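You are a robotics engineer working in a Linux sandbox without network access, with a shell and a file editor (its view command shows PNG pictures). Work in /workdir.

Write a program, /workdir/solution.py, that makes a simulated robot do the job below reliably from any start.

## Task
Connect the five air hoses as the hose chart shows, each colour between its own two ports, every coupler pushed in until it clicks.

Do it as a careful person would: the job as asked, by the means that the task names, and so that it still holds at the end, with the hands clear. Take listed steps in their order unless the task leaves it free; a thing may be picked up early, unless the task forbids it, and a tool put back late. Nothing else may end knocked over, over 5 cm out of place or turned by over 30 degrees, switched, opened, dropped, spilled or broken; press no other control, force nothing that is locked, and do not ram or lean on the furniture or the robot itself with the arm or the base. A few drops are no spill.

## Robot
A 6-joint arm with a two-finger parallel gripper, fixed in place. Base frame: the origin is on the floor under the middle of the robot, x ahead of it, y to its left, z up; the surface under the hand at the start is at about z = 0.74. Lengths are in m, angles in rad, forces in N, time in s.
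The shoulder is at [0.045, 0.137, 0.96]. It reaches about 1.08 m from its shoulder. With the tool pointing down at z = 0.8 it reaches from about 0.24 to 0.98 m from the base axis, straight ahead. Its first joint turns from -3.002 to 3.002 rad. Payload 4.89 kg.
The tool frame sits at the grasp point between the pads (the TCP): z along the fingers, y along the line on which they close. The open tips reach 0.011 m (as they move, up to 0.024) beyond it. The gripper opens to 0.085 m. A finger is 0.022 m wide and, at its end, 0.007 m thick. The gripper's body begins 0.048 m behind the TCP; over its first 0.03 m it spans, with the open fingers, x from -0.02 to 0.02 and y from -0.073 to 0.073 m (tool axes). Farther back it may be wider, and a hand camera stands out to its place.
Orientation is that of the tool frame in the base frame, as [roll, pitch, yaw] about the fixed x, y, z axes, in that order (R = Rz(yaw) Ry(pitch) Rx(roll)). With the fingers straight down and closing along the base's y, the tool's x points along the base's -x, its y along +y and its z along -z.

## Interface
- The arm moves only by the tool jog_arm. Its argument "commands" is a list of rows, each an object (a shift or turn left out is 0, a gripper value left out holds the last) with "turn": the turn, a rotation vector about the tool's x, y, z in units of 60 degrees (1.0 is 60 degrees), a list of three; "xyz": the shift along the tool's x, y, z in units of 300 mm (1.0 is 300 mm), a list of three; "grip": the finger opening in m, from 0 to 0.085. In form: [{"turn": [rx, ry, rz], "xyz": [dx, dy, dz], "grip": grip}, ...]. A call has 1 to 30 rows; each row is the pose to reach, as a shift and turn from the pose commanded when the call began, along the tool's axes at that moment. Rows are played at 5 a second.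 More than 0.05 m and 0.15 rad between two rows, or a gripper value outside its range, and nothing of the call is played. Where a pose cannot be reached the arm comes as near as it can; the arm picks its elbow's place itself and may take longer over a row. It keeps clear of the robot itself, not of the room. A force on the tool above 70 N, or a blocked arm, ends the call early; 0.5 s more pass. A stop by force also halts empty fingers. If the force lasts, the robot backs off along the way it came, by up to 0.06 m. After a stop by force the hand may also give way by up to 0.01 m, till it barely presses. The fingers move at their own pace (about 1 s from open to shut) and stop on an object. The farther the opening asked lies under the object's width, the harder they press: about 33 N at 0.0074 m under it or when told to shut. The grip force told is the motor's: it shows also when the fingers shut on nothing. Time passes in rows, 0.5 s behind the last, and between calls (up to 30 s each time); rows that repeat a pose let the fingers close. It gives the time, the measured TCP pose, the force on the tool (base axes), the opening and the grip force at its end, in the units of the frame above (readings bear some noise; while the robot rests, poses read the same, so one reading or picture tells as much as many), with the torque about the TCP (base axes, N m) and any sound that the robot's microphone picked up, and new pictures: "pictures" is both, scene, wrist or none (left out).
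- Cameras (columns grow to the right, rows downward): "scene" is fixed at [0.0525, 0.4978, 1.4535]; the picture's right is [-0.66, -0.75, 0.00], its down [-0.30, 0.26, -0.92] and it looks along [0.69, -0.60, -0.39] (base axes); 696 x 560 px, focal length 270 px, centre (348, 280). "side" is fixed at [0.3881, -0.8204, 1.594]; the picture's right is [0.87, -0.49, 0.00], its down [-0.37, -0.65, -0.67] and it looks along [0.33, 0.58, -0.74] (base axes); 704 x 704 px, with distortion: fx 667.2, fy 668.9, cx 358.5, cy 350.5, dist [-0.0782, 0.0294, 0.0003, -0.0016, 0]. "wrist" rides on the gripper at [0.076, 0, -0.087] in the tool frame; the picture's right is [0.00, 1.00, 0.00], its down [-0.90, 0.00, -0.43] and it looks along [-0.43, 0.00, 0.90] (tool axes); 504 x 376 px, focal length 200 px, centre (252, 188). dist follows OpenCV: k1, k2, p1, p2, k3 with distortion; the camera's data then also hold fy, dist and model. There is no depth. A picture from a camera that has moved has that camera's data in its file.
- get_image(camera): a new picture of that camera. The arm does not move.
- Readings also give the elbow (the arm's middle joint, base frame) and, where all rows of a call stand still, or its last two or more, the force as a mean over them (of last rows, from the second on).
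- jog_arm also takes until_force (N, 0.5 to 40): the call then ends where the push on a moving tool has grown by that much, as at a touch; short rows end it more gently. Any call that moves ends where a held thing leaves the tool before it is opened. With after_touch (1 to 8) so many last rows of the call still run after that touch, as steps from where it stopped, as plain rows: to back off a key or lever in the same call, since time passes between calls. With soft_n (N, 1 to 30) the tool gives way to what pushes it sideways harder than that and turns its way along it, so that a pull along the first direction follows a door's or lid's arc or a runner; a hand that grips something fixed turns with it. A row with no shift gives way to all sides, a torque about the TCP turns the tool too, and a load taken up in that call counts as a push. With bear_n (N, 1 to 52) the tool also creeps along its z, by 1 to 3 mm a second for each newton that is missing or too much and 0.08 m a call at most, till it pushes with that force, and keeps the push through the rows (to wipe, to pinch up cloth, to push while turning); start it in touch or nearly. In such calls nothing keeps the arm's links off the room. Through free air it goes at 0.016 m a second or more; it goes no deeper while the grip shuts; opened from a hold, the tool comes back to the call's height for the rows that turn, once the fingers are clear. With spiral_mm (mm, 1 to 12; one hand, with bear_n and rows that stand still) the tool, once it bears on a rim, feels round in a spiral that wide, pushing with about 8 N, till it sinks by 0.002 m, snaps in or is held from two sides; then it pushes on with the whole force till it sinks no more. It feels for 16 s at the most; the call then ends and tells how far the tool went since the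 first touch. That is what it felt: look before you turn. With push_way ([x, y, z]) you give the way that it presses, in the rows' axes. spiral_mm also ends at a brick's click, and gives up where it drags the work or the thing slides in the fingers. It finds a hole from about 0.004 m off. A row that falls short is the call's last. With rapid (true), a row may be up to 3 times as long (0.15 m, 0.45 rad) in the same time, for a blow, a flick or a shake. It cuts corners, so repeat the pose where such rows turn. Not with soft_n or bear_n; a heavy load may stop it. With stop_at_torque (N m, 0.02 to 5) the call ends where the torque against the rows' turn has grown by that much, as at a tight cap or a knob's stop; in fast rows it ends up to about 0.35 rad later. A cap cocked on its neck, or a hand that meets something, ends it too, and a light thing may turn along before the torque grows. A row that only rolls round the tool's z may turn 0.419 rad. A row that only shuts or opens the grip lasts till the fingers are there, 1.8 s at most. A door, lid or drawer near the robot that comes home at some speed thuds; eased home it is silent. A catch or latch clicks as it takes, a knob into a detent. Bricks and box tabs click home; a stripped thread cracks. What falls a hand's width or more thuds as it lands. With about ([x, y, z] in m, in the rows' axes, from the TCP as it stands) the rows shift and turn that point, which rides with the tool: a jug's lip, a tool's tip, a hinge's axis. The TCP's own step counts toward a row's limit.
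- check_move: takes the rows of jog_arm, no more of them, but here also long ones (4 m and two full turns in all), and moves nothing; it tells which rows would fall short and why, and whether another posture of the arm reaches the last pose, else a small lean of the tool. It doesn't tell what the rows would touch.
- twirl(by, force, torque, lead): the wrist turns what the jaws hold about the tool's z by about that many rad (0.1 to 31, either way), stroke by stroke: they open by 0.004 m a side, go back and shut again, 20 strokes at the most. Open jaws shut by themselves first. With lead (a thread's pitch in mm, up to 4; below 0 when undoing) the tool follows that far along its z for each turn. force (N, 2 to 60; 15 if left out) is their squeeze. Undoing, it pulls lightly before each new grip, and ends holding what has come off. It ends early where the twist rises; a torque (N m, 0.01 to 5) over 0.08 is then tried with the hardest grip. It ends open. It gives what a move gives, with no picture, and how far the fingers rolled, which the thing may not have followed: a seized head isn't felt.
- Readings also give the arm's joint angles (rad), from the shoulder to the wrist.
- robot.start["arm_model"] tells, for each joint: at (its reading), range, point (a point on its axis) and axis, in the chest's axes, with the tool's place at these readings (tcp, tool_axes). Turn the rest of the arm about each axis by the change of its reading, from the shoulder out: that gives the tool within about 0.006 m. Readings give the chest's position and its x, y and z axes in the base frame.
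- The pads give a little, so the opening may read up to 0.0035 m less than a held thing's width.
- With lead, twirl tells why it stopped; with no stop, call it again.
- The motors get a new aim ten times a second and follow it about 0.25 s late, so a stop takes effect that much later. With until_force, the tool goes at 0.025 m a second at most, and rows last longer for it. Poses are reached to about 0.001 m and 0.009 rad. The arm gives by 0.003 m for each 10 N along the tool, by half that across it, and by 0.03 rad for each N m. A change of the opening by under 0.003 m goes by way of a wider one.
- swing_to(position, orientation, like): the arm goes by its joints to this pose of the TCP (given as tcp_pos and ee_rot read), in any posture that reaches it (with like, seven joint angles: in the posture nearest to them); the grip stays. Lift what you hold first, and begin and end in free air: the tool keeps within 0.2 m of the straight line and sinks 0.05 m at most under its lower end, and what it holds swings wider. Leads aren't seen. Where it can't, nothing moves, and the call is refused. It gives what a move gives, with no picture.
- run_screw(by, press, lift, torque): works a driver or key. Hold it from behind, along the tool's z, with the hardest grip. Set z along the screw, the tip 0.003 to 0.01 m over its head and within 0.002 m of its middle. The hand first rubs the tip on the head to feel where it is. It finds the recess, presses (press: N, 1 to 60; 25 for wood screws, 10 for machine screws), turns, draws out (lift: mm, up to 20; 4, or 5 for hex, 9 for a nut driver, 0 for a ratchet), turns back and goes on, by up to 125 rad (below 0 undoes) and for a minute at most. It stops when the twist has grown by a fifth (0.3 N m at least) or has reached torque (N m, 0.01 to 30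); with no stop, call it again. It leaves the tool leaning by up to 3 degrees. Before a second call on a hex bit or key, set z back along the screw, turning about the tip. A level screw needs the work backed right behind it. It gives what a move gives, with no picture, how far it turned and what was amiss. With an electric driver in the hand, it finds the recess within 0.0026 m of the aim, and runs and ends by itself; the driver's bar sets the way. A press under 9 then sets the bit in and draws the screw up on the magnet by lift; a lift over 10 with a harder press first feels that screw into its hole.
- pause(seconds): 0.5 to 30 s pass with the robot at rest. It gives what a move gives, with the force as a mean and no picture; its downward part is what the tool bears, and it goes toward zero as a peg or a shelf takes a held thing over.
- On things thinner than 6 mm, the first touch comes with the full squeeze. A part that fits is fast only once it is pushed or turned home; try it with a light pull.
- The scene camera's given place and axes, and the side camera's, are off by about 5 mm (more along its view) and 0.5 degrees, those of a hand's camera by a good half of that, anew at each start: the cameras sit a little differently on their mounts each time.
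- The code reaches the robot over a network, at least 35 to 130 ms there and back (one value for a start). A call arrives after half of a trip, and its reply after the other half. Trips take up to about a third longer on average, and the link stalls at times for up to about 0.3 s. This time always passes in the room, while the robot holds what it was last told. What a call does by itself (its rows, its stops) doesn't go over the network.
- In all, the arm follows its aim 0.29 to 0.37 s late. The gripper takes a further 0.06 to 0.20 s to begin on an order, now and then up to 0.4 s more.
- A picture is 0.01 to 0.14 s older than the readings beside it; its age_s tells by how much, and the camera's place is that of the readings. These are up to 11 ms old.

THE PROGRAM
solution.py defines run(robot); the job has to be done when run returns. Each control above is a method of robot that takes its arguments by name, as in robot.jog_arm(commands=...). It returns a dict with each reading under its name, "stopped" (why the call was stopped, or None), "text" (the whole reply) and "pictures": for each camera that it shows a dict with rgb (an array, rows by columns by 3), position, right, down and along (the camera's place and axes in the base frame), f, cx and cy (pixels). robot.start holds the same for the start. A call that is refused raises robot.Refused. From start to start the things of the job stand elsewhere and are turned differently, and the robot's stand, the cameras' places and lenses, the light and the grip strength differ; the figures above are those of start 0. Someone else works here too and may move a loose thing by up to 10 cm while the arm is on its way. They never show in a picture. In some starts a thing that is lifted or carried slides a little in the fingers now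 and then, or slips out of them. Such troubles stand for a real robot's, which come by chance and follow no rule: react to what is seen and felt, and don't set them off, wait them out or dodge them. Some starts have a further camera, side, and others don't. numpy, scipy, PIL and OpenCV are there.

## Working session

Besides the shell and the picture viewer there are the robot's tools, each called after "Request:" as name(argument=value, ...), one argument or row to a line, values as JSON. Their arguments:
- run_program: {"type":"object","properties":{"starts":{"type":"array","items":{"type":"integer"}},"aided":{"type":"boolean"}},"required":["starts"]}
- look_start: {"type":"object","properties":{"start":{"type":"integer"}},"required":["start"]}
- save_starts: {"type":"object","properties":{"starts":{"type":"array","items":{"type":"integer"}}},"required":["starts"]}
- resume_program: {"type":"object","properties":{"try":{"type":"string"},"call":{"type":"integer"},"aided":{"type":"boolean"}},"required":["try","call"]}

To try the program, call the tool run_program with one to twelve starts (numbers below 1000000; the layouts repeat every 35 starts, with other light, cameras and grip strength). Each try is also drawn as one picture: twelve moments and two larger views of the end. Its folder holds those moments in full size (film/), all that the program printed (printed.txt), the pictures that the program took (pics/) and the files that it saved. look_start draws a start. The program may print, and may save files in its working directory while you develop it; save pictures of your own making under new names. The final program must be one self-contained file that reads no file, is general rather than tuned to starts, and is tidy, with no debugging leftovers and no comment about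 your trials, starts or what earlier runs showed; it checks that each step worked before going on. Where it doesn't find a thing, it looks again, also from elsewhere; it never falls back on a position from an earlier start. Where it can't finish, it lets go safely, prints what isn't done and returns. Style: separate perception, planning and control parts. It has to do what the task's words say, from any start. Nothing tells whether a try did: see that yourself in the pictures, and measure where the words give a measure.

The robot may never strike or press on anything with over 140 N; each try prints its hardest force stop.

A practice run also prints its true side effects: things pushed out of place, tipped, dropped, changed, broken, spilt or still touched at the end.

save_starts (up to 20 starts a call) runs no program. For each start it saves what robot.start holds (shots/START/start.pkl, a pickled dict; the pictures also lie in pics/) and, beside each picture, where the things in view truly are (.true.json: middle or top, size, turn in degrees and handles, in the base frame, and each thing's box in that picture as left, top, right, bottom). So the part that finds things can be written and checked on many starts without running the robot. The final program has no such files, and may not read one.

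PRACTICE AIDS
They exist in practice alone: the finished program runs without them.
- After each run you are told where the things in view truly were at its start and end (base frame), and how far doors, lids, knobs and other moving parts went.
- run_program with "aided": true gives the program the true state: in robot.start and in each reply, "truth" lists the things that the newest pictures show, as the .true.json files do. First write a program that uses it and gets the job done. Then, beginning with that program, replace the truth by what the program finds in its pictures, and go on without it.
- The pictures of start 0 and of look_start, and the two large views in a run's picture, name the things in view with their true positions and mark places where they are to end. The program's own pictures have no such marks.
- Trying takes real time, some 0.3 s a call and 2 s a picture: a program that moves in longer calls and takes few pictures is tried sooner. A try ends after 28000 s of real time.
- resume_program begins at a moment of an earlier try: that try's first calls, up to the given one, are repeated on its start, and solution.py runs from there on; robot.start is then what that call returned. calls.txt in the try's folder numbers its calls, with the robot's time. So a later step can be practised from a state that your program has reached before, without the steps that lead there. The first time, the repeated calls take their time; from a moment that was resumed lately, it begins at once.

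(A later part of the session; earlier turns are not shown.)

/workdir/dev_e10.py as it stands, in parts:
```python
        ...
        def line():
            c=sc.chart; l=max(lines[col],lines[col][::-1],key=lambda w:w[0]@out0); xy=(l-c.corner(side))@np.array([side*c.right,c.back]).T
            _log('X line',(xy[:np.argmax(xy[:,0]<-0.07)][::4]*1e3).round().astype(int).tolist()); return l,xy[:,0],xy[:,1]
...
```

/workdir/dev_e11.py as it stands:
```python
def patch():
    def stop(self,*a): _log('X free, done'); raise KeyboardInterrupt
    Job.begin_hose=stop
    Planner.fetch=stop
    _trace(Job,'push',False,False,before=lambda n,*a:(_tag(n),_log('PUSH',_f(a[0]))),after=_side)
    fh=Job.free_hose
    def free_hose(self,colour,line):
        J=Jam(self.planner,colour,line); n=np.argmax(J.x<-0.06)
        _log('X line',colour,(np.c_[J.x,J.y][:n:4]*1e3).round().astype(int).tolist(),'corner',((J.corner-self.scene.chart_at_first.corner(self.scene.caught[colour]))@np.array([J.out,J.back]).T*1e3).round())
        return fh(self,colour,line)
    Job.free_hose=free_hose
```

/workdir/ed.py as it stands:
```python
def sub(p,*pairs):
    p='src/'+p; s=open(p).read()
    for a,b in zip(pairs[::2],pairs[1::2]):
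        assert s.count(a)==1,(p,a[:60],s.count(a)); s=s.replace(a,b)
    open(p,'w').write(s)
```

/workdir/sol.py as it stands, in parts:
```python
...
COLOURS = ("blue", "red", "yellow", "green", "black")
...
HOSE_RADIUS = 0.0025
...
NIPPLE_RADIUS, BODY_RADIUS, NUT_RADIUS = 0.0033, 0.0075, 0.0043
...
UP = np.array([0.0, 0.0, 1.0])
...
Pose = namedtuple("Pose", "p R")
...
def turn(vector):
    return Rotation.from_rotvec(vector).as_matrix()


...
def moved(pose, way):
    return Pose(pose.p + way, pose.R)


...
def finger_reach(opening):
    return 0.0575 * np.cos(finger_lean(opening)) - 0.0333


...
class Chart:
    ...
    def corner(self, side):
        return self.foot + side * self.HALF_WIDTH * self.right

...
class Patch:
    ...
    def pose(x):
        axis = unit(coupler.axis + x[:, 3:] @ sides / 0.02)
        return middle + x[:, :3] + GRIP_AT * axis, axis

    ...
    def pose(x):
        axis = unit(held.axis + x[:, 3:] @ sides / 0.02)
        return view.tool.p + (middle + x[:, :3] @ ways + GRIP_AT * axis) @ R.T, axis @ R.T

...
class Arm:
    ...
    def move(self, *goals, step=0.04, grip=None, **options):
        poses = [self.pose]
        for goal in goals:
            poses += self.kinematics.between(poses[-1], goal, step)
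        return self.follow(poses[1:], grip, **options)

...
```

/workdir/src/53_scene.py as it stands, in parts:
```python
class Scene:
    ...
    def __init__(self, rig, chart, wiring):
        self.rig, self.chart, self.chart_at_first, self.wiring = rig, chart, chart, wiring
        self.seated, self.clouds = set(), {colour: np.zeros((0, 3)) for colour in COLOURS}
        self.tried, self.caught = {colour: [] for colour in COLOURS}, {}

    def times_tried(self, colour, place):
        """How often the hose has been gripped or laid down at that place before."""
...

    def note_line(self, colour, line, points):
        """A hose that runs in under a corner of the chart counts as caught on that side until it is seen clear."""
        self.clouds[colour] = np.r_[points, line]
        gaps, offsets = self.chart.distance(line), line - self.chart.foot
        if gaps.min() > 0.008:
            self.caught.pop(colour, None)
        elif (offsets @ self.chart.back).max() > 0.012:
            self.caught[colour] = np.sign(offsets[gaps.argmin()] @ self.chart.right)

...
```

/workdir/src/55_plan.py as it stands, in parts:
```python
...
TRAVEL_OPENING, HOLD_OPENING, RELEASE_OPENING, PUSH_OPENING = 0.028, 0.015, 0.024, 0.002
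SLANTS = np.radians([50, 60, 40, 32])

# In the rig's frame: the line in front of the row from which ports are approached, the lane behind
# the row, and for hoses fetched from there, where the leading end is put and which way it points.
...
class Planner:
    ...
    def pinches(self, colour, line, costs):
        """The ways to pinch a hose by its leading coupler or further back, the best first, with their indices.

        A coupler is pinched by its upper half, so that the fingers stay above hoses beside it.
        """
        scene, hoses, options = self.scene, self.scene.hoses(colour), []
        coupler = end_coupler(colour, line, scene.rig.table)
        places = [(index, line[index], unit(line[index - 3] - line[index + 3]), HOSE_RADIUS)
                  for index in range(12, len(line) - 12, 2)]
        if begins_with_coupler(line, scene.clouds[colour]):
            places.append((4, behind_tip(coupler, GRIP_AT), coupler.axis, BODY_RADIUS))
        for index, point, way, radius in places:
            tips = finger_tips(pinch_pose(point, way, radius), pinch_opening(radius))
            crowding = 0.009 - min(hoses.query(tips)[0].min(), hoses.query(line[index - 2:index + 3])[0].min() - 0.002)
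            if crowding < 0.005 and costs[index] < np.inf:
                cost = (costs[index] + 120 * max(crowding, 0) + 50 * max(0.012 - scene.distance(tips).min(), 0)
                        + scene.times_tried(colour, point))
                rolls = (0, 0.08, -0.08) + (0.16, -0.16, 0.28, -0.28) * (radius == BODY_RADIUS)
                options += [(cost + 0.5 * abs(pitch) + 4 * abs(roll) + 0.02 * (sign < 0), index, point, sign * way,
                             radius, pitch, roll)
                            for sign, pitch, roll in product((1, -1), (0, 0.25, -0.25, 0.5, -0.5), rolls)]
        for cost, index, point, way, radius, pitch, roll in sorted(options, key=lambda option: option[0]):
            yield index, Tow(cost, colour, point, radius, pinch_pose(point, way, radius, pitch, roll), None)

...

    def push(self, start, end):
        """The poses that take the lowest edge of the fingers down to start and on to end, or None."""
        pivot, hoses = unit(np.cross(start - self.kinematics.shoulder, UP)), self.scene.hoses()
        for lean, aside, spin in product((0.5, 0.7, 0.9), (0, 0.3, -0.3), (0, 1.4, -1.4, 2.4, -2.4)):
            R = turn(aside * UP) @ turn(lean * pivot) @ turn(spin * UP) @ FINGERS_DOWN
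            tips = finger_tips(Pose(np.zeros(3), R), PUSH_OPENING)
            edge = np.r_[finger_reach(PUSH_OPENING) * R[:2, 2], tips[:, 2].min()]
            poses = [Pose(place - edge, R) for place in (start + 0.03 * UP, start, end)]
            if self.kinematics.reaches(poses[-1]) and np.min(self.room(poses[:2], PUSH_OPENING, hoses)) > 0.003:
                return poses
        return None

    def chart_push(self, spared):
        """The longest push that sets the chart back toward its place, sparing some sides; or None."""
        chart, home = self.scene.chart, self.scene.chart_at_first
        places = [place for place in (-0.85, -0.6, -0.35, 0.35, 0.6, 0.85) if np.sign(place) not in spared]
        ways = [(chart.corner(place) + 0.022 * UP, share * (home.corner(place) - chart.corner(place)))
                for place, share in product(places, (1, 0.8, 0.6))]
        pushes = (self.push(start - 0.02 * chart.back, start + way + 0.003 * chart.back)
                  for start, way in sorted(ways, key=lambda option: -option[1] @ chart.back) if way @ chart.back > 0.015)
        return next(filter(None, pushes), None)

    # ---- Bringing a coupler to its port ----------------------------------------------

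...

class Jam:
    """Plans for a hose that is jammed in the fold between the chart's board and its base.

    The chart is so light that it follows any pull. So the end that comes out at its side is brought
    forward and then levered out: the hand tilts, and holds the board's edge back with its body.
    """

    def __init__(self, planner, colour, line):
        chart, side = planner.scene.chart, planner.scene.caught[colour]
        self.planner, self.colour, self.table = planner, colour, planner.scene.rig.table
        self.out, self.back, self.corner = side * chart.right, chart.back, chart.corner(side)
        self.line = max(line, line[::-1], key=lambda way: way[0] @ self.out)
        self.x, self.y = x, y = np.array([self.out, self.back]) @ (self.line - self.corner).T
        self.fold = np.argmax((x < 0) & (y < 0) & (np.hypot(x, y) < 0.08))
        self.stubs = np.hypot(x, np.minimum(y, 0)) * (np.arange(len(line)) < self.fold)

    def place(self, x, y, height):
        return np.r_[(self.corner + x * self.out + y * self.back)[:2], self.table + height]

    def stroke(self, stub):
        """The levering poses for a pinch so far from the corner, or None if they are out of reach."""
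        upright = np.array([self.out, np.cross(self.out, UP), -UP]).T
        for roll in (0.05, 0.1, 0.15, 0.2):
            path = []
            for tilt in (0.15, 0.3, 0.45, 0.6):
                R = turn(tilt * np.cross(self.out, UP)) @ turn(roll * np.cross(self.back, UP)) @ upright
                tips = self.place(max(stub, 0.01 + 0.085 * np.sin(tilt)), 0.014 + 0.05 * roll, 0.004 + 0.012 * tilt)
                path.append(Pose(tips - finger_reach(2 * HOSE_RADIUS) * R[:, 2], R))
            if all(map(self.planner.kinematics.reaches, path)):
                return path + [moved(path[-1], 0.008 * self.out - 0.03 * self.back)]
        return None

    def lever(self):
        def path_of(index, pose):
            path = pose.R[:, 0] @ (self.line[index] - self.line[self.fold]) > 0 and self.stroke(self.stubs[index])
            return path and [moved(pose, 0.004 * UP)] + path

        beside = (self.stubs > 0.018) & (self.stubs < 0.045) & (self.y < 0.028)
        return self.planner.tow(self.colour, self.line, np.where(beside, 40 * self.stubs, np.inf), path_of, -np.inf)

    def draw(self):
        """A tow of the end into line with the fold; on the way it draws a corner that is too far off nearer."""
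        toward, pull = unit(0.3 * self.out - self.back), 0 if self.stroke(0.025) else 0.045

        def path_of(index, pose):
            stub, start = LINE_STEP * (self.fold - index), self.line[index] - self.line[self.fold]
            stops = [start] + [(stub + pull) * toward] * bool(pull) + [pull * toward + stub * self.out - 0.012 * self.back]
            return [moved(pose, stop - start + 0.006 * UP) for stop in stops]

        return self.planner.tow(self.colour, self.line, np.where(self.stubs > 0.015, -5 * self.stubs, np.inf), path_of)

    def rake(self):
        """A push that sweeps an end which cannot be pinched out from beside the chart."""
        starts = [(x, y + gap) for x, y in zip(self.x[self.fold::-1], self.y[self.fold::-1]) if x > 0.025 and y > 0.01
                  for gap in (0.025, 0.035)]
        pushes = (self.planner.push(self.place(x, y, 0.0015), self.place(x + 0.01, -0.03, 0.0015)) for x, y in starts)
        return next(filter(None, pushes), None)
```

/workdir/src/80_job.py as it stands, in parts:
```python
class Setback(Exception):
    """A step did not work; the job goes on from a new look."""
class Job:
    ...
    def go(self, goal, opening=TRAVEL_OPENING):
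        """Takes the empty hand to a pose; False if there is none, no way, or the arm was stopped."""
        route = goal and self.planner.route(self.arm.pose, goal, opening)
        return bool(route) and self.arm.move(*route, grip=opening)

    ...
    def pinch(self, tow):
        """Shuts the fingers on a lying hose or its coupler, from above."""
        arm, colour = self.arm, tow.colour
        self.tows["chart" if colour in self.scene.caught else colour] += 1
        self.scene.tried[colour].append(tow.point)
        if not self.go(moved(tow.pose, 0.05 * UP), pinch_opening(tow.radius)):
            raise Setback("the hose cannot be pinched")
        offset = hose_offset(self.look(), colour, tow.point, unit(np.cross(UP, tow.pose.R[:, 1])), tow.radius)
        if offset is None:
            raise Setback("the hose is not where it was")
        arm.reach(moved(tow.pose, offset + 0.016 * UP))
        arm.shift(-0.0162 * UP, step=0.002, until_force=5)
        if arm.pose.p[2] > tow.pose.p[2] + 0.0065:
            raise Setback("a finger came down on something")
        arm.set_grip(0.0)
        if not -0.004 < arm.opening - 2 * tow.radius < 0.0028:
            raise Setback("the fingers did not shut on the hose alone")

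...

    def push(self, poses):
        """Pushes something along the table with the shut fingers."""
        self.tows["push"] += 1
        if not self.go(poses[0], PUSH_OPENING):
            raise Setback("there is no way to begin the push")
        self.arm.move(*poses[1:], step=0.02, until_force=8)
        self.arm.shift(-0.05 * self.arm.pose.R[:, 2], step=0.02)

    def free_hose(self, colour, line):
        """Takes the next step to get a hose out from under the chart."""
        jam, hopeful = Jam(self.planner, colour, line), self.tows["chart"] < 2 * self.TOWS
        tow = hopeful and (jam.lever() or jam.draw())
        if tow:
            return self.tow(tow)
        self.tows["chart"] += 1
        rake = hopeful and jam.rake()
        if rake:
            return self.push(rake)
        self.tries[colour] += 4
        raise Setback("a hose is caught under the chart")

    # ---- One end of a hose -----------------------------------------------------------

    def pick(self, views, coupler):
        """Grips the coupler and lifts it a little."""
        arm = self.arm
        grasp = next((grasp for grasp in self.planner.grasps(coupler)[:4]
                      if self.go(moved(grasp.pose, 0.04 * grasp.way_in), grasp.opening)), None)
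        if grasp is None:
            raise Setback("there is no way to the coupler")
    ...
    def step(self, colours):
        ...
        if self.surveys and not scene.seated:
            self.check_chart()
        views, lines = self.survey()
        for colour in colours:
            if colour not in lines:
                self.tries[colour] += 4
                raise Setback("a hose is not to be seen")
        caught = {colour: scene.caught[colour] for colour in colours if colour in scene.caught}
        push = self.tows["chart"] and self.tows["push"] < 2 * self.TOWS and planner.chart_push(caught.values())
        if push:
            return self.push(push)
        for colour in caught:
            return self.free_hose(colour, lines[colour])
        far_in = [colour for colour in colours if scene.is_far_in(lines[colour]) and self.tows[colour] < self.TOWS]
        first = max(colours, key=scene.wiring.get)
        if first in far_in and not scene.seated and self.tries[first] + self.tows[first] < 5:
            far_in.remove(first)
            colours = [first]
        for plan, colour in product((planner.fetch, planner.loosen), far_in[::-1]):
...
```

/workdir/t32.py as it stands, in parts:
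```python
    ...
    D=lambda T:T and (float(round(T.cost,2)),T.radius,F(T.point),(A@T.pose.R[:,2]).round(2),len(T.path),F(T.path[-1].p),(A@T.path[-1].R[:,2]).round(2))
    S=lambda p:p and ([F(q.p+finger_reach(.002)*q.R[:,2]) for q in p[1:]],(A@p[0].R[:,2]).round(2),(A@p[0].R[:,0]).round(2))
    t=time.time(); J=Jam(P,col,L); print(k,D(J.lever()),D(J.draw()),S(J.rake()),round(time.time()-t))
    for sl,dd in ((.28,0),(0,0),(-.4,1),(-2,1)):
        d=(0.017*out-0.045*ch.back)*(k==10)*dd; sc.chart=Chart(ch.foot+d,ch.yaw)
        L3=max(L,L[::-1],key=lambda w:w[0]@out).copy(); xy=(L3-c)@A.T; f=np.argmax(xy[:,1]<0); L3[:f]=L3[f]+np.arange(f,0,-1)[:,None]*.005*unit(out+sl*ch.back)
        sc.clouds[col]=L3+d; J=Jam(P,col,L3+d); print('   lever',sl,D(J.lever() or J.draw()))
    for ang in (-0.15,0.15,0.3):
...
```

View /workdir/v/a.png

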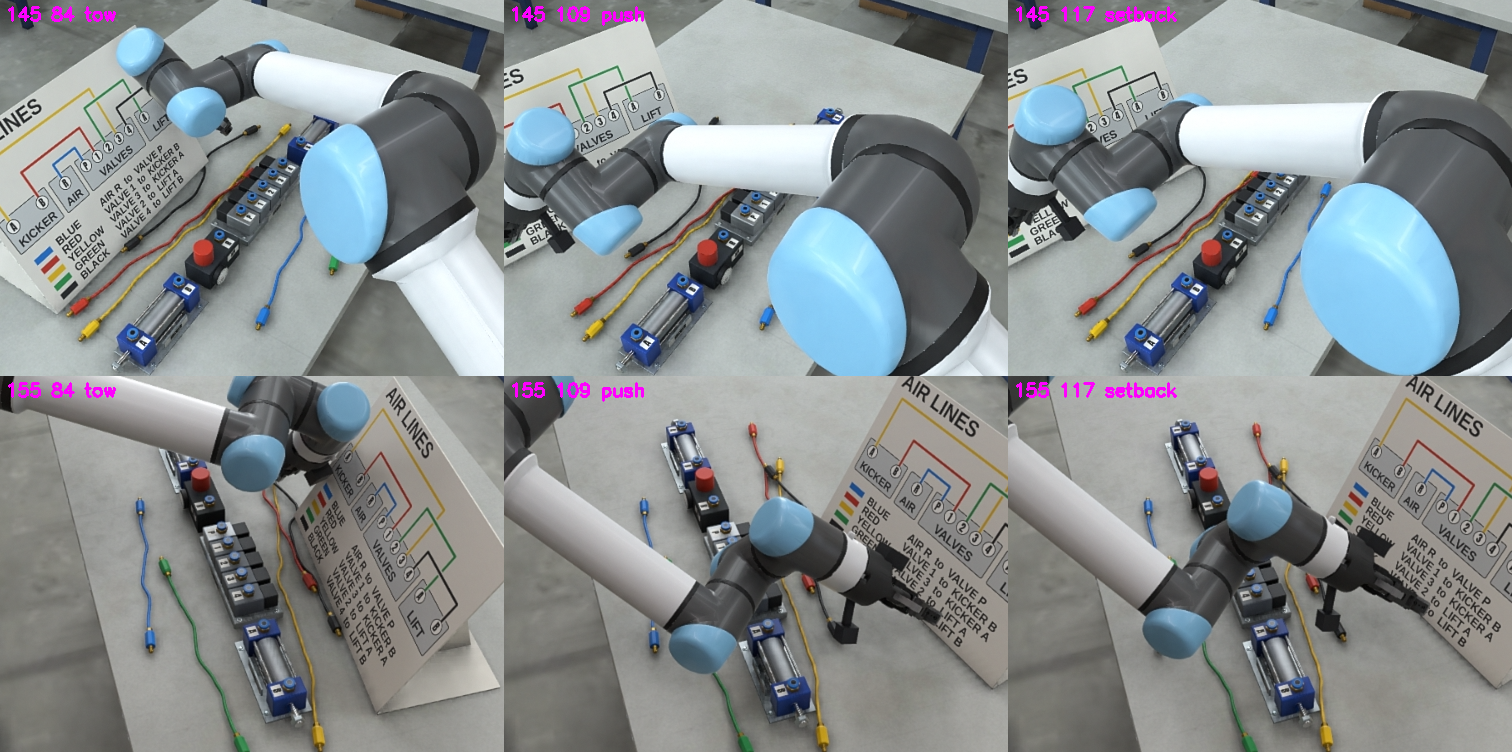

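```bash
cd /workdir && python3 - <<'E'
from ed import sub
s=open('src/55_plan.py').read()
a=s.index('class Jam:')
s=s[:a]+'''class Jam:
    """Plans for a hose that is jammed in the fold between the chart's board and its base.

    The chart is so light that it follows any pull. So the end that comes out at its side is brought
    forward and then levered out: the hand tilts, and holds the board's edge back with its body.
    Places are x out from the corner and y back from the fold.
    """

    def __init__(self, planner, colour, line):
        scene, side = planner.scene, planner.scene.caught[colour]
        self.planner, self.colour, self.table = planner, colour, scene.rig.table
        self.out, self.back, self.corner = side * scene.chart.right, scene.chart.back, scene.chart.corner(side)
        self.drawn_forward = (scene.chart_at_first.corner(side) - self.corner) @ self.back
        self.line = max(line, line[::-1], key=lambda way: way[0] @ self.out)
        self.x, self.y = np.array([self.out, self.back]) @ (self.line - self.corner).T
        self.fold = self.line[np.argmax((self.x < 0) & (self.y < 0))]

    def place(self, x, y, height):
        return np.r_[(self.corner + x * self.out + y * self.back)[:2], self.table + height]

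    def tow(self):
        """The swing or the lever stroke that comes next, or None."""
        x, y = self.x, self.y
        if y[np.argmax(x < 0.025)] > 0.028:
            return self.planner.tow(self.colour, self.line, np.where(x > 0.015, -5 * x, np.inf), self.swing)
        if y[np.argmax(x < 0.002)] > -0.003:
            costs = np.where((x > 0.016) & (x < 0.045), 40 * x, np.inf)
            return self.planner.tow(self.colour, self.line, costs, self.stroke, -np.inf)
        return None

    def swing(self, index, pose):
        spoke = self.line[index] - self.fold
        angle = np.arctan2(spoke @ self.back + 0.015, spoke @ self.out) * np.cross(self.back, self.out)
        return [Pose(self.fold + R @ (pose.p - self.fold) + 0.005 * UP, R @ pose.R)
                for R in turn(np.outer([0, 0.5, 1], angle))]

    def stroke(self, index, pose):
        upright, stub = np.array([self.out, np.cross(self.out, UP), -UP]).T, self.x[index]
        tilts = np.array([0.15, 0.3, 0.45, 0.6, 0.35])
        pulls = np.maximum.accumulate(np.maximum(stub, 0.01 + 0.09 * np.sin(tilts)))
        for roll in (0.05, 0.1, 0.15, 0.2) if pose.R[:, 0] @ self.out > 0 else ():
            turns = turn(np.outer(tilts, np.cross(self.out, UP))) @ turn(roll * np.cross(self.back, UP)) @ upright
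            path = [Pose(self.place(pull, 0.014 + 0.05 * roll, 0.004 + 0.012 * tilt) - finger_reach(0.005) * R[:, 2], R)
                    for tilt, pull, R in zip(tilts, pulls, turns)]
            if all(map(self.planner.kinematics.reaches, path)):
                return path
        return None

    def rake(self):
        """A push that sweeps the end forward: clear of the chart if it is free, else nearer with it. Or None."""
        starts = [(x, y + gap) for x, y in zip(self.x[::-1], self.y[::-1]) if 0.025 < x < 0.06 for gap in (0.025, 0.035)]
        pushes = (self.planner.push(self.place(x, y, 0.0015), self.place(x + 0.01, -0.035, 0.0015)) for x, y in starts)
        return next(filter(None, pushes), None) if self.drawn_forward < 0.055 else None


'''
open('src/55_plan.py','w').write(s)
sub('55_plan.py','''                rolls = (0, 0.08, -0.08) + (0.16, -0.16, 0.28, -0.28) * (radius == BODY_RADIUS)
                options += [(cost + 0.5 * abs(pitch) + 4 * abs(roll) + 0.02 * (sign < 0), index, point, sign * way,
                             radius, pitch, roll)
                            for sign, pitch, roll in product((1, -1), (0, 0.25, -0.25, 0.5, -0.5), rolls)]
''','''                rolls = [(side * roll, risk) for roll, risk in ROLL_COSTS[radius] for side in (1, -1)[:1 + (roll > 0)]]
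                options += [(cost + 0.5 * abs(pitch) + risk + 0.02 * (sign < 0), index, point, sign * way, radius, pitch, roll)
                            for sign, pitch, (roll, risk) in product((1, -1), (0, 0.25, -0.25, 0.5, -0.5), rolls)]
''','''SLANTS = np.radians([50, 60, 40, 32])
''','''SLANTS = np.radians([50, 60, 40, 32])
ROLL_COSTS = {HOSE_RADIUS: ((0, 0), (0.08, 0.32), (0.12, 2.0)), BODY_RADIUS: ((0, 0), (0.08, 0.32), (0.16, 0.64), (0.28, 1.12))}
''','''        return next(filter(None, pushes), None)

    # ---- Bringing''','''        return next((push + push[:1] for push in pushes if push), None)

    # ---- Bringing''')
sub('53_scene.py','''    def note_line(self, colour, line, points):
        """A hose that runs in under a corner of the chart counts as caught on that side until it is seen clear."""
        self.clouds[colour] = np.r_[points, line]
''','''    def note_line(self, colour, line, points):
        """A hose that runs in under a corner of the chart counts as caught on that side until it is seen clear."""
        self.clouds[colour] = np.r_[points, line]
''','elif (offsets @ self.chart.back).max() > 0.012:','elif (offsets @ self.chart.back).max() > 0.012 and not self.chart_handled:',
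'''{colour: [] for colour in COLOURS}, {}
''','''{colour: [] for colour in COLOURS}, {}
        self.chart_handled = 0
''')
s=open('src/80_job.py').read()
a=s.index('    def push(self'); b=s.index('    # ---- One end of a hose')
s=s[:a]+'''    def push(self, poses):
        """Pushes something along the table with the shut fingers, and draws them back."""
        if not self.go(poses[0], PUSH_OPENING):
            raise Setback("there is no way to begin the push")
        self.arm.move(*poses[1:3], step=0.02, until_force=8)
        self.arm.move(*poses[3:] or [moved(self.arm.pose, -0.05 * self.arm.pose.R[:, 2])], step=0.02)

    def free_hose(self, colour, line):
        """Takes the next step to get a hose out from under the chart."""
        self.scene.chart_handled += 1
        jam, hopeful = Jam(self.planner, colour, line), self.scene.chart_handled <= self.TRIES
        if tow := hopeful and jam.tow():
            self.tow(tow)
        elif rake := hopeful and jam.rake():
            self.push(rake)
        else:
            self.tries[colour] += 4
            raise Setback("a hose is caught under the chart")

'''+s[b:]
open('src/80_job.py','w').write(s)
sub('80_job.py','''        self.tows["chart" if colour in self.scene.caught else colour] += 1
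''','''        self.tows[colour] += colour not in self.scene.caught
''','''        push = self.tows["chart"] and self.tows["push"] < 2 * self.TOWS and planner.chart_push(caught.values())
        if push:
''','''        if push := scene.chart_handled and self.tows["chart"] < self.TRIES and planner.chart_push(caught.values()):
            self.tows["chart"] += 1
''')
E
python3 --version; sed -i 's/D(J.lever()),D(J.draw())/D(J.tow())/; s/J.lever() or J.draw()/J.tow()/; s/(0.017\*out-0.045\*ch.back)/(0.003*out-0.03*ch.back)/; s/((.28,0),(0,0),(-.4,1),(-2,1))/((.28,1),(0.1,1),(-.3,1))/; s/for q in p\[1:\]/for q in p[1:3]/' t32.py; ./build.sh dev_log.py dev_e11.py dev_run.py; python3 t32.py | grep -v push
```

```text
Python 3.13.15
5 (0.45, 0.0075, [91, 91, 5], array([ 0.29,  0.41, -0.87]), 3, [118, -18, 35], array([ 0.48,  0.13, -0.87])) ([[27, 83, 6], [37, -35, 6]], array([-0.11,  0.47, -0.88]), array([-0.95,  0.22,  0.23])) 0
   lever 0.28 (1.5, 0.0025, [30, 18, 0], array([-0.02,  0.08, -1.  ]), 5, [53, 15, 29], array([ 0.34,  0.05, -0.94]))
   lever 0.1 (1.33, 0.0025, [22, 4, 0], array([-0.01,  0.08, -1.  ]), 5, [53, 15, 29], array([ 0.34,  0.05, -0.94]))
   lever -0.3 None
10 None ([[25, 68, 6], [35, -35, 6]], array([-0.05,  0.64, -0.76]), array([0.99, 0.16, 0.07])) 1
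   lever 0.28 None
   lever 0.1 (1.86, 0.0025, [38, -29, 0], array([ 0.24,  0.1 , -0.97]), 5, [56, -12, 29], array([ 0.34,  0.15, -0.93]))
   lever -0.3 None
15 (-0.43, 0.0075, [87, 61, 6], array([ 0.,  0., -1.]), 3, [103, -13, 34], array([ 0.,  0., -1.])) ([[25, 61, 4], [35, -35, 4]], array([-0.2 ,  0.43, -0.88]), array([-0.91, -0.42,  0.  ])) 0
   lever 0.28 (1.29, 0.0025, [32, 14, 0], array([ 0.,  0., -1.]), 5, [53, 18, 29], array([ 0.34,  0.15, -0.93]))
   lever 0.1 (0.99, 0.0025, [24, 2, 0], array([ 0.,  0., -1.]), 5, [53, 18, 29], array([ 0.34,  0.15, -0.93]))
   lever -0.3 None
```

Request:
run_program(
  starts=[145,150,155],
  aided=true,
)

```text
start 145: the program ran to its end; ended at 1363 s after 804 calls; force stops 0; side effects: none; picture: runs/027_start145/film.png
truly, at the start (base frame, m): blue hose middle [0.626, -0.177, 0.744]; blue coupler middle [0.597, -0.026, 0.747], turned -169.0 degrees; blue coupler middle [0.654, -0.328, 0.747], turned -169.0 degrees; red hose middle [0.821, -0.088, 0.745]; red coupler middle [0.854, 0.117, 0.747], turned 165.0 degrees; red coupler middle [0.785, -0.294, 0.748], turned -101.0 degrees; yellow hose middle [0.803, -0.155, 0.743]; yellow coupler middle [0.809, 0.138, 0.747], turned 175.0 degrees; yellow coupler middle [0.795, -0.449, 0.747], turned 174.0 degrees; green hose middle [0.6, -0.357, 0.744]; green coupler middle [0.549, -0.181, 0.747], turned -164.0 degrees; green coupler middle [0.65, -0.534, 0.747], turned -164.0 degrees; black hose middle [0.932, -0.187, 0.746]; black coupler middle [0.885, 0.005, 0.747], turned 178.0 degrees; black coupler middle [0.992, -0.374, 0.748], turned -76.0 degrees
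truly, at the end (base frame, m): blue hose middle [0.626, -0.177, 0.744]; blue coupler middle [0.597, -0.026, 0.747], turned -169.0 degrees; blue coupler middle [0.654, -0.328, 0.747], turned -169.0 degrees; red hose middle [0.806, -0.116, 0.744]; red coupler middle [0.808, 0.091, 0.747], turned 171.0 degrees; red coupler middle [0.785, -0.323, 0.748], turned -104.0 degrees; yellow hose middle [0.798, -0.155, 0.743]; yellow coupler middle [0.807, 0.138, 0.747], turned 15.0 degrees; yellow coupler middle [0.795, -0.449, 0.747], turned 177.0 degrees; green hose middle [0.6, -0.357, 0.744]; green coupler middle [0.549, -0.181, 0.747], turned -164.0 degrees; green coupler middle [0.65, -0.534, 0.747], turned -164.0 degrees; black hose middle [0.88, -0.289, 0.751]; black coupler middle [0.817, -0.107, 0.747], turned 7.0 degrees; black coupler middle [0.973, -0.459, 0.748], turned 18.0 degrees; hose chart middle [0.952, -0.131, 0.873], turned -75.0 degrees
ABORT

start 150: the program ran to its end; ended at 233 s after 148 calls; force stops 0; side effects: none; picture: runs/027_start150/film.png
truly, at the start (base frame, m): blue hose middle [0.679, -0.136, 0.744]; blue coupler middle [0.633, 0.01, 0.747], turned -162.0 degrees; blue coupler middle [0.72, -0.284, 0.747], turned -166.0 degrees; red hose middle [0.943, -0.129, 0.747]; red coupler middle [0.89, 0.072, 0.747], turned -168.0 degrees; red coupler middle [1.038, -0.311, 0.748], turned 37.0 degrees; yellow hose middle [0.928, -0.207, 0.743]; yellow coupler middle [0.987, 0.079, 0.747], turned 166.0 degrees; yellow coupler middle [0.887, -0.497, 0.747], turned 174.0 degrees; green hose middle [0.722, -0.361, 0.744]; green coupler middle [0.737, -0.179, 0.747], turned 178.0 degrees; green coupler middle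 [0.729, -0.543, 0.747], turned -167.0 degrees; black hose middle [0.849, -0.247, 0.744]; black coupler middle [0.873, -0.051, 0.747], turned 163.0 degrees; black coupler middle [0.851, -0.445, 0.747], turned -178.0 degrees
truly, at the end (base frame, m): blue hose middle [0.679, -0.136, 0.744]; blue coupler middle [0.633, 0.01, 0.747], turned -162.0 degrees; blue coupler middle [0.72, -0.284, 0.747], turned -166.0 degrees; red hose middle [0.927, -0.156, 0.747]; red coupler middle [0.893, 0.048, 0.747], turned -172.0 degrees; red coupler middle [0.94, -0.352, 0.747], turned -27.0 degrees; yellow hose middle [0.917, -0.208, 0.743]; yellow coupler middle [0.97, 0.078, 0.747], turned 173.0 degrees; yellow coupler middle [0.887, -0.497, 0.747], turned -177.0 degrees; green hose middle [0.722, -0.361, 0.744]; green coupler middle [0.737, -0.179, 0.747], turned 178.0 degrees; green coupler middle [0.729, -0.543, 0.747], turned -167.0 degrees; black hose middle [0.849, -0.247, 0.744]; black coupler middle [0.873, -0.051, 0.747], turned 163.0 degrees; black coupler middle [0.851, -0.445, 0.747], turned -178.0 degrees
ABORT

start 155: the program ran to its end; ended at 402 s after 248 calls; force stops 0; side effects: none; picture: runs/027_start155/film.png
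truly, at the start (base frame, m): blue hose middle [0.593, -0.229, 0.744]; blue coupler middle [0.618, -0.078, 0.747], turned 171.0 degrees; blue coupler middle [0.566, -0.381, 0.747], turned 171.0 degrees; red hose middle [0.849, -0.133, 0.745]; red coupler middle [0.867, 0.073, 0.747], turned 160.0 degrees; red coupler middle [0.868, -0.339, 0.747], turned -159.0 degrees; yellow hose middle [0.808, -0.328, 0.743]; yellow coupler middle [0.895, -0.049, 0.747], turned 152.0 degrees; yellow coupler middle [0.747, -0.614, 0.747], turned 164.0 degrees; green hose middle [0.635, -0.415, 0.744]; green coupler middle [0.624, -0.232, 0.747], turned -177.0 degrees; green coupler middle [0.643, -0.598, 0.747], turned -177.0 degrees; black hose middle [0.899, -0.281, 0.746]; black coupler middle [0.945, -0.089, 0.747], turned -12.0 degrees; black coupler middle [0.846, -0.472, 0.747], turned 165.0 degrees
truly, at the end (base frame, m): blue hose middle [0.593, -0.229, 0.744]; blue coupler middle [0.618, -0.078, 0.747], turned 171.0 degrees; blue coupler middle [0.566, -0.381, 0.747], turned 171.0 degrees; red hose middle [0.847, -0.132, 0.745]; red coupler middle [0.867, 0.075, 0.747], turned 162.0 degrees; red coupler middle [0.859, -0.339, 0.747], turned -163.0 degrees; yellow hose middle [0.806, -0.328, 0.743]; yellow coupler middle [0.866, -0.041, 0.747], turned 165.0 degrees; yellow coupler middle [0.747, -0.614, 0.747], turned 165.0 degrees; green hose middle [0.635, -0.415, 0.744]; green coupler middle [0.624, -0.232, 0.747], turned -177.0 degrees; green coupler middle [0.643, -0.598, 0.747], turned -177.0 degrees; black hose middle [0.916, -0.221, 0.744]; black coupler middle [0.935, -0.037, 0.748], turned 10.0 degrees; black coupler middle [0.85, -0.404, 0.748], turned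 162.0 degrees; hose chart middle [1.076, -0.391, 0.873], turned -85.0 degrees
ABORT
```

```bash
cd /workdir && for s in 145 155 150; do echo == $s; grep -E " X |TOW|PUSH| chart |SETBACK|FOLLOW" runs/027_start$s/log.txt | sed 's/np.float64//g' | cut -c1-170 | head -30; done
```

```text
== 145
39 57 chart [0. 0. 0.] 0 {'black': (1.0)}
39 57 X line black [[105, 110], [89, 100], [72, 89], [54, 81], [36, 71], [19, 62], [0, 55], [-14, 41], [-26, 25], [-38, 9], [-51, -6]] corner [0. 0.]
39 57 TOW [T(black 0.45 r0.0075 [494.5 267.    7.5] z-0.87 to P([494.4 143.1  37.2]))]
72 114 chart [-1.8 -9.5  0. ] 2 {'black': (1.0)}
72 114 X line black [[122, -16], [103, -11], [85, -3], [66, 2], [47, 9], [28, 15], [8, 18], [-9, 9], [-27, 0], [-45, -8]] corner [13.  7.]
72 114 TOW [T(black 1.44 r0.0025 [425.1 205.5   2.5] z-1.00 to P([449.  199.5  30.8]))]
105 166 chart [-62.    0.9   0. ] 19 {'black': (1.0)}
105 166 PUSH [P([ 32.6 142.3  80.8]) P([ 32.6 142.3  50.8]) P([  6.9 288.2  50.8]) P([ 32.6 142.3  80.8])]
130 212 chart [ 4.9 -3.8  0. ] 3 {'black': (1.0)}
130 212 X line black [[110, 95], [93, 84], [76, 73], [59, 64], [41, 55], [25, 44], [9, 33], [-6, 20], [-18, 5], [-31, -11], [-43, -26], [-58, -40]] corner [ 8. 16.]
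130 212 TOW [T(black 1.90 r0.0075 [503.4 270.    7.5] z-0.84 to P([506.3 160.2  39.3]))]
139 230 FOLLOW {'until_force': 12} wrist_force: [0.2, 0.8, 0.8] | opening: 0.0001 | stopped in row 3: the held thing left the tool; the commanded pose is now the measured
164 266 chart [ 4.2 -3.4  0. ] 2 {'black': (1.0)}
164 266 X line black [[106, 112], [89, 101], [73, 90], [55, 82], [39, 69], [24, 57], [10, 43], [-2, 29], [-15, 13], [-27, -3], [-42, -16], [-56, -29]] corner [ 7. 14.]
164 266 TOW [T(black 1.92 r0.0075 [502.1 285.7   7.5] z-0.84 to P([511.6 157.   39.3]))]
197 324 chart [ -0.5 -10.9   0. ] 3 {'black': (1.0)}
197 324 X line black [[123, 61], [104, 57], [85, 54], [66, 48], [47, 40], [29, 32], [11, 25], [-5, 13], [-21, 1], [-37, -11], [-52, -24]] corner [15. 12.]
197 324 TOW [T(black 0.73 r0.0075 [514.6 234.7   7.5] z-0.93 to P([511.5 153.   40.8]))]
230 377 chart [ -3.2 -20.4   0. ] 3 {'black': (1.0)}
230 377 X line black [[117, 72], [98, 66], [80, 59], [61, 52], [43, 43], [27, 33], [10, 22], [-7, 11], [-23, 0], [-40, -12], [-55, -24]] corner [26. 12.]
230 377 TOW [T(black 1.40 r0.0075 [521.6 243.2   7.5] z-0.87 to P([516.8 158.3  37.2]))]
263 432 chart [ -5.9 -28.    0. ] 4 {'black': (1.0)}
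263 432 X line black [[111, 70], [93, 66], [75, 57], [57, 50], [39, 42], [22, 32], [4, 23], [-12, 12], [-28, 0], [-44, -13], [-59, -26]] corner [35. 13.]
263 432 TOW [T(black 2.43 r0.0075 [523.9 243.1   7.5] z-0.87 to P([519.7 158.2  37.2]))]
296 488 chart [-10.2 -35.6   0. ] 3 {'black': (1.0)}
296 488 X line black [[106, 79], [89, 70], [70, 65], [52, 57], [35, 47], [19, 35], [3, 23], [-13, 12], [-30, 1], [-46, -11]] corner [43. 10.]
296 488 TOW [T(black 3.93 r0.0075 [528.2 245.9   7.5] z-0.84 to P([525.9 152.9  39.3]))]
329 544 chart [-15.  -43.3   0. ] 3 {'black': (1.0)}
329 544 PUSH [P([ 48.9 239.3  80.7]) P([ 48.9 239.3  50.7]) P([  7.4 288.1  50.7]) P([ 48.9 239.3  80.7])]
354 590 chart [-11.8 -43.7   0. ] 3 {'black': (1.0)}
== 155
39 53 chart [0. 0. 0.] 0 {'black': (-1.0)}
39 53 X line black [[109, 73], [93, 62], [74, 56], [56, 48], [37, 40], [18, 35], [-1, 28], [-16, 17], [-29, 1], [-43, -12]] corner [0. 0.]
39 53 TOW [T(black -0.46 r0.0075 [161.4 216.8   7.5] z-1.00 to P([166.2 136.8  35.6]))]
72 106 chart [-3.6  7.6  0. ] -1 {'black': (-1.0)}
72 106 X line black [[103, -6], [84, -2], [64, 2], [45, 8], [26, 14], [7, 16], [-12, 14], [-28, 2], [-44, -10]] corner [9. 0.]
72 106 TOW [T(black 1.19 r0.0025 [231.5 183.9   2.5] z-0.97 to P([205.2 179.9  30.7]))]
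81 125 FOLLOW {'until_force': 12} wrist_force: [-0.5, -1.8, 0.3] | opening: 0.004 | stopped in row 11: the force on the tool changed by as much as was asked; the commande
106 158 chart [-88.4 -14.5   0. ] -26 {'black': (-1.0)}
106 158 PUSH [P([504.5  98.4  81.3]) P([504.5  98.4  51.3]) P([535.5 243.9  51.3]) P([504.5  98.4  81.3])]
131 204 chart [  3.8 -10.5   0. ] -9 {'black': (-1.0)}
131 204 PUSH [P([586.  214.8  79.8]) P([586.  214.8  49.8]) P([583.4 255.   49.8]) P([586.  214.8  79.8])]
156 244 chart [10.6 -7.8  0. ] -7 {'black': (-1.0)}
156 244 X line black [[100, 85], [83, 74], [68, 61], [51, 51], [35, 40], [18, 30], [3, 17], [-5, -1], [-8, -21], [-13, -40], [-26, -55], [-41, -68], [-57, -80]] corner [ 
156 244 TOW [T(black -0.14 r0.0075 [164.2 274.7   7.5] z-0.88 to P([151.5 183.5  34. ]))]
189 300 chart [6.4 0.8 0. ] -8 {'black': (-1.0)}
189 300 X line black [[115, 48], [97, 40], [78, 36], [59, 30], [40, 25], [21, 19], [2, 12], [-10, -3], [-18, -21], [-27, -39], [-43, -51], [-58, -64]] corner [15. 33.]
189 300 TOW [T(black 1.33 r0.0025 [217.4 228.7   2.5] z-0.97 to P([195.5 222.4  30.4]))]
222 353 chart [-36.9 -16.7   0. ] -22 {'black': (-1.0)}
222 353 PUSH [P([563.8 143.8  78.4]) P([563.8 143.8  48.4]) P([583.9 255.2  48.4]) P([563.8 143.8  78.4])]
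247 399 chart [ 21.2 -16.2   0. ] -11 {}
247 399 X free, done
== 150
39 56 chart [0. 0. 0.] 0 {'red': (1.0)}
39 56 X line red [[67, 70], [53, 57], [37, 44], [22, 33], [8, 20], [-7, 7], [-21, -8], [-38, -17], [-55, -27]] corner [0. 0.]
39 56 PUSH [P([454.2 260.1  56.2]) P([454.2 260.1  26.2]) P([459.  154.2  26.2])]
64 100 chart [-18.9  -4.1   0. ] -4 {'red': (1.0)}
64 100 X line red [[77, -13], [60, -3], [42, 5], [23, 10], [4, 10], [-12, -2], [-30, -12], [-48, -19]] corner [ -0. -35.]
64 100 TOW [T(red 3.08 r0.0025 [443.4 178.5   2.5] z-0.99 to P([473.8 181.6  30.7]))]
97 152 chart [-23.4   3.9   0. ] -1 {'red': (1.0)}
97 152 PUSH [P([135.5 166.3  80.5]) P([135.5 166.3  50.5]) P([141.9 211.8  50.5]) P([135.5 166.3  80.5])]
122 191 chart [-10.3  -0.1   0. ] -3 {}
122 191 PUSH [P([383.  158.2  81.2]) P([383.  158.2  51.2]) P([390.5 199.7  51.2]) P([383.  158.2  81.2])]
147 230 chart [-5.9  0.1  0. ] -2 {}
147 230 X free, done
```

```bash
cd /workdir && sed -n '/^197 /,/^232 /p' runs/027_start145/log.txt | sed 's/np.float64//g' | cut -c1-150 | head -14; grep -E " X |TOW|PUSH| chart |SETBACK|FOLLOW" runs/027_start145/log.txt | sed 's/np.float64//g' | cut -c1-130 | tail -n +31 | grep -v "X line" | head -40;  python3 mo.py 027_start145:72,105,130,197 027_start155:156,247
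```

```text
197 324 chart [ -0.5 -10.9   0. ] 3 {'black': (1.0)}
197 324 lines 6 ('blu', 330, [139, -128], [453, -72]) ('red', 445, [421, 54], [-4, 128]) ('yel', 630, [583, 70], [-32, 84]) ('gre', 400, [293, -176], 
197 324 X line black [[123, 61], [104, 57], [85, 54], [66, 48], [47, 40], [29, 32], [11, 25], [-5, 13], [-21, 1], [-37, -11], [-52, -24]] corner [15. 
197 324 TOW [T(black 0.73 r0.0075 [514.6 234.7   7.5] z-0.93 to P([511.5 153.   40.8]))]
200 331 hose_offset  -> [-0.002  -0.0001  0.    ] 
204 337     shift [[ 0.      0.     -0.0162]] P([519.7 227.2  35. ]) F [0.4 0.5 0.2] open 0.0275 clicks 0 
205 339     set_grip [0.0000] P([519.8 227.1  35. ]) F [-0.2  0.2  0.2] open 0.0138 clicks 0 
207 345     set_grip [0.0280] P([512.  152.8  41.2]) F [-0.1 -0.   0.1] open 0.0283 clicks 0 
208 347     shift [[0.   0.   0.05]] P([511.4 152.8  91.3]) F [ 0.5 -0.3 -0.5] open 0.0283 clicks 0 
230 377 chart [ -3.2 -20.4   0. ] 3 {'black': (1.0)}
230 377 lines 6 ('blu', 335, [138, -128], [457, -76]) ('red', 455, [426, 53], [-8, 132]) ('yel', 630, [584, 69], [-33, 85]) ('gre', 400, [292, -177], 
230 377 X line black [[117, 72], [98, 66], [80, 59], [61, 52], [43, 43], [27, 33], [10, 22], [-7, 11], [-23, 0], [-40, -12], [-55, -24]] corner [26. 1
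230 377 TOW [T(black 1.40 r0.0075 [521.6 243.2   7.5] z-0.87 to P([516.8 158.3  37.2]))]
233 384 hose_offset  -> [-0.002  -0.0004  0.    ] 
354 590 TOW [T(black 3.95 r0.0075 [532.4 246.9   7.5] z-0.84 to P([531.  151.8  39.3]))]
387 646 chart [-17. -50.   0.] 3 {'black': (1.0)}
387 646 TOW [T(black 4.97 r0.0075 [535.1 241.8   7.5] z-0.84 to P([533.2 141.8  39.3]))]
420 703 chart [-22.  -58.2   0. ] 3 {'black': (1.0)}
420 703 PUSH [P([ 62.7 234.6  80.6]) P([ 62.7 234.6  50.6]) P([  7.3 288.1  50.6]) P([ 62.7 234.6  80.6])]
445 751 chart [-22.7 -58.1   0. ] 2 {'black': (1.0)}
445 751 PUSH [P([ 62.3 234.5  80.6]) P([ 62.3 234.5  50.6]) P([  7.3 288.1  50.6]) P([ 62.3 234.5  80.6])]
470 796 chart [-22.2 -58.1   0. ] 3 {'black': (1.0)}
470 796 PUSH [P([ 62.7 234.5  80.6]) P([ 62.7 234.5  50.6]) P([  7.3 288.1  50.6]) P([ 62.7 234.5  80.6])]
495 840 chart [-22.6 -58.6   0. ] 3 {'black': (1.0)}
495 840 PUSH [P([ 63.  234.4  80.6]) P([ 63.  234.4  50.6]) P([  7.3 288.1  50.6]) P([ 63.  234.4  80.6])]
520 884 chart [-22.6 -58.3   0. ] 2 {'black': (1.0)}
520 884 PUSH [P([ 62.6 234.6  80.6]) P([ 62.6 234.6  50.6]) P([  7.3 288.1  50.6]) P([ 62.6 234.6  80.6])]
545 929 chart [-22.4 -58.7   0. ] 3 {'black': (1.0)}
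545 929 PUSH [P([ 63.2 234.3  80.6]) P([ 63.2 234.3  50.6]) P([  7.3 288.1  50.6]) P([ 63.2 234.3  80.6])]
570 971 chart [-22.6 -58.6   0. ] 3 {'black': (1.0)}
570 971 PUSH [P([ 63.1 234.   80.6]) P([ 63.1 234.   50.6]) P([  7.3 288.1  50.6]) P([ 63.1 234.   80.6])]
595 1013 chart [-22.5 -58.2   0. ] 2 {'black': (1.0)}
595 1013 PUSH [P([ 62.5 234.6  80.6]) P([ 62.5 234.6  50.6]) P([  7.3 288.1  50.6]) P([ 62.5 234.6  80.6])]
620 1056 chart [-20.1 -58.4   0. ] 3 {'black': (1.0)}
620 1056 PUSH [P([ 63.7 234.6  80.6]) P([ 63.7 234.6  50.6]) P([  7.2 288.1  50.6]) P([ 63.7 234.6  80.6])]
645 1102 chart [-23.1 -58.    0. ] 2 {'black': (1.0)}
645 1102 PUSH [P([ 62.1 234.6  80.6]) P([ 62.1 234.6  50.6]) P([  7.3 288.1  50.6]) P([ 62.1 234.6  80.6])]
670 1147 chart [-22.5 -58.7   0. ] 3 {'black': (1.0)}
670 1147 TOW [T(black 2.97 r0.0025 [471.9 196.6   2.5] z-0.99 to P([500.4 182.6  30.8]))]
679 1166 FOLLOW {'until_force': 12} wrist_force: [-1.2, -1.2, -0.6] | opening: 0.0033 | stopped in row 10: the force on the tool c
704 1203 chart [-114.1  -42.8    0. ] 28 {'black': (1.0)}
704 1203 TOW [T(black 2.01 r0.0025 [506.4 210.3   2.5] z-0.97 to P([520.1 210.5  30.6]))]
737 1260 chart [-116.7  -47.6    0. ] 30 {'black': (1.0)}
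737 1260 SETBACK a hose is caught under the chart
759 1291 chart [-118.3  -47.8    0. ] 30 {'black': (1.0)}
759 1291 SETBACK a hose is caught under the chart
781 1323 chart [-117.5  -47.6    0. ] 30 {'black': (1.0)}
781 1323 SETBACK a hose is caught under the chart
803 1360 chart [-116.5  -47.8    0. ] 30 {'black': (1.0)}
803 1360 X free, done
```

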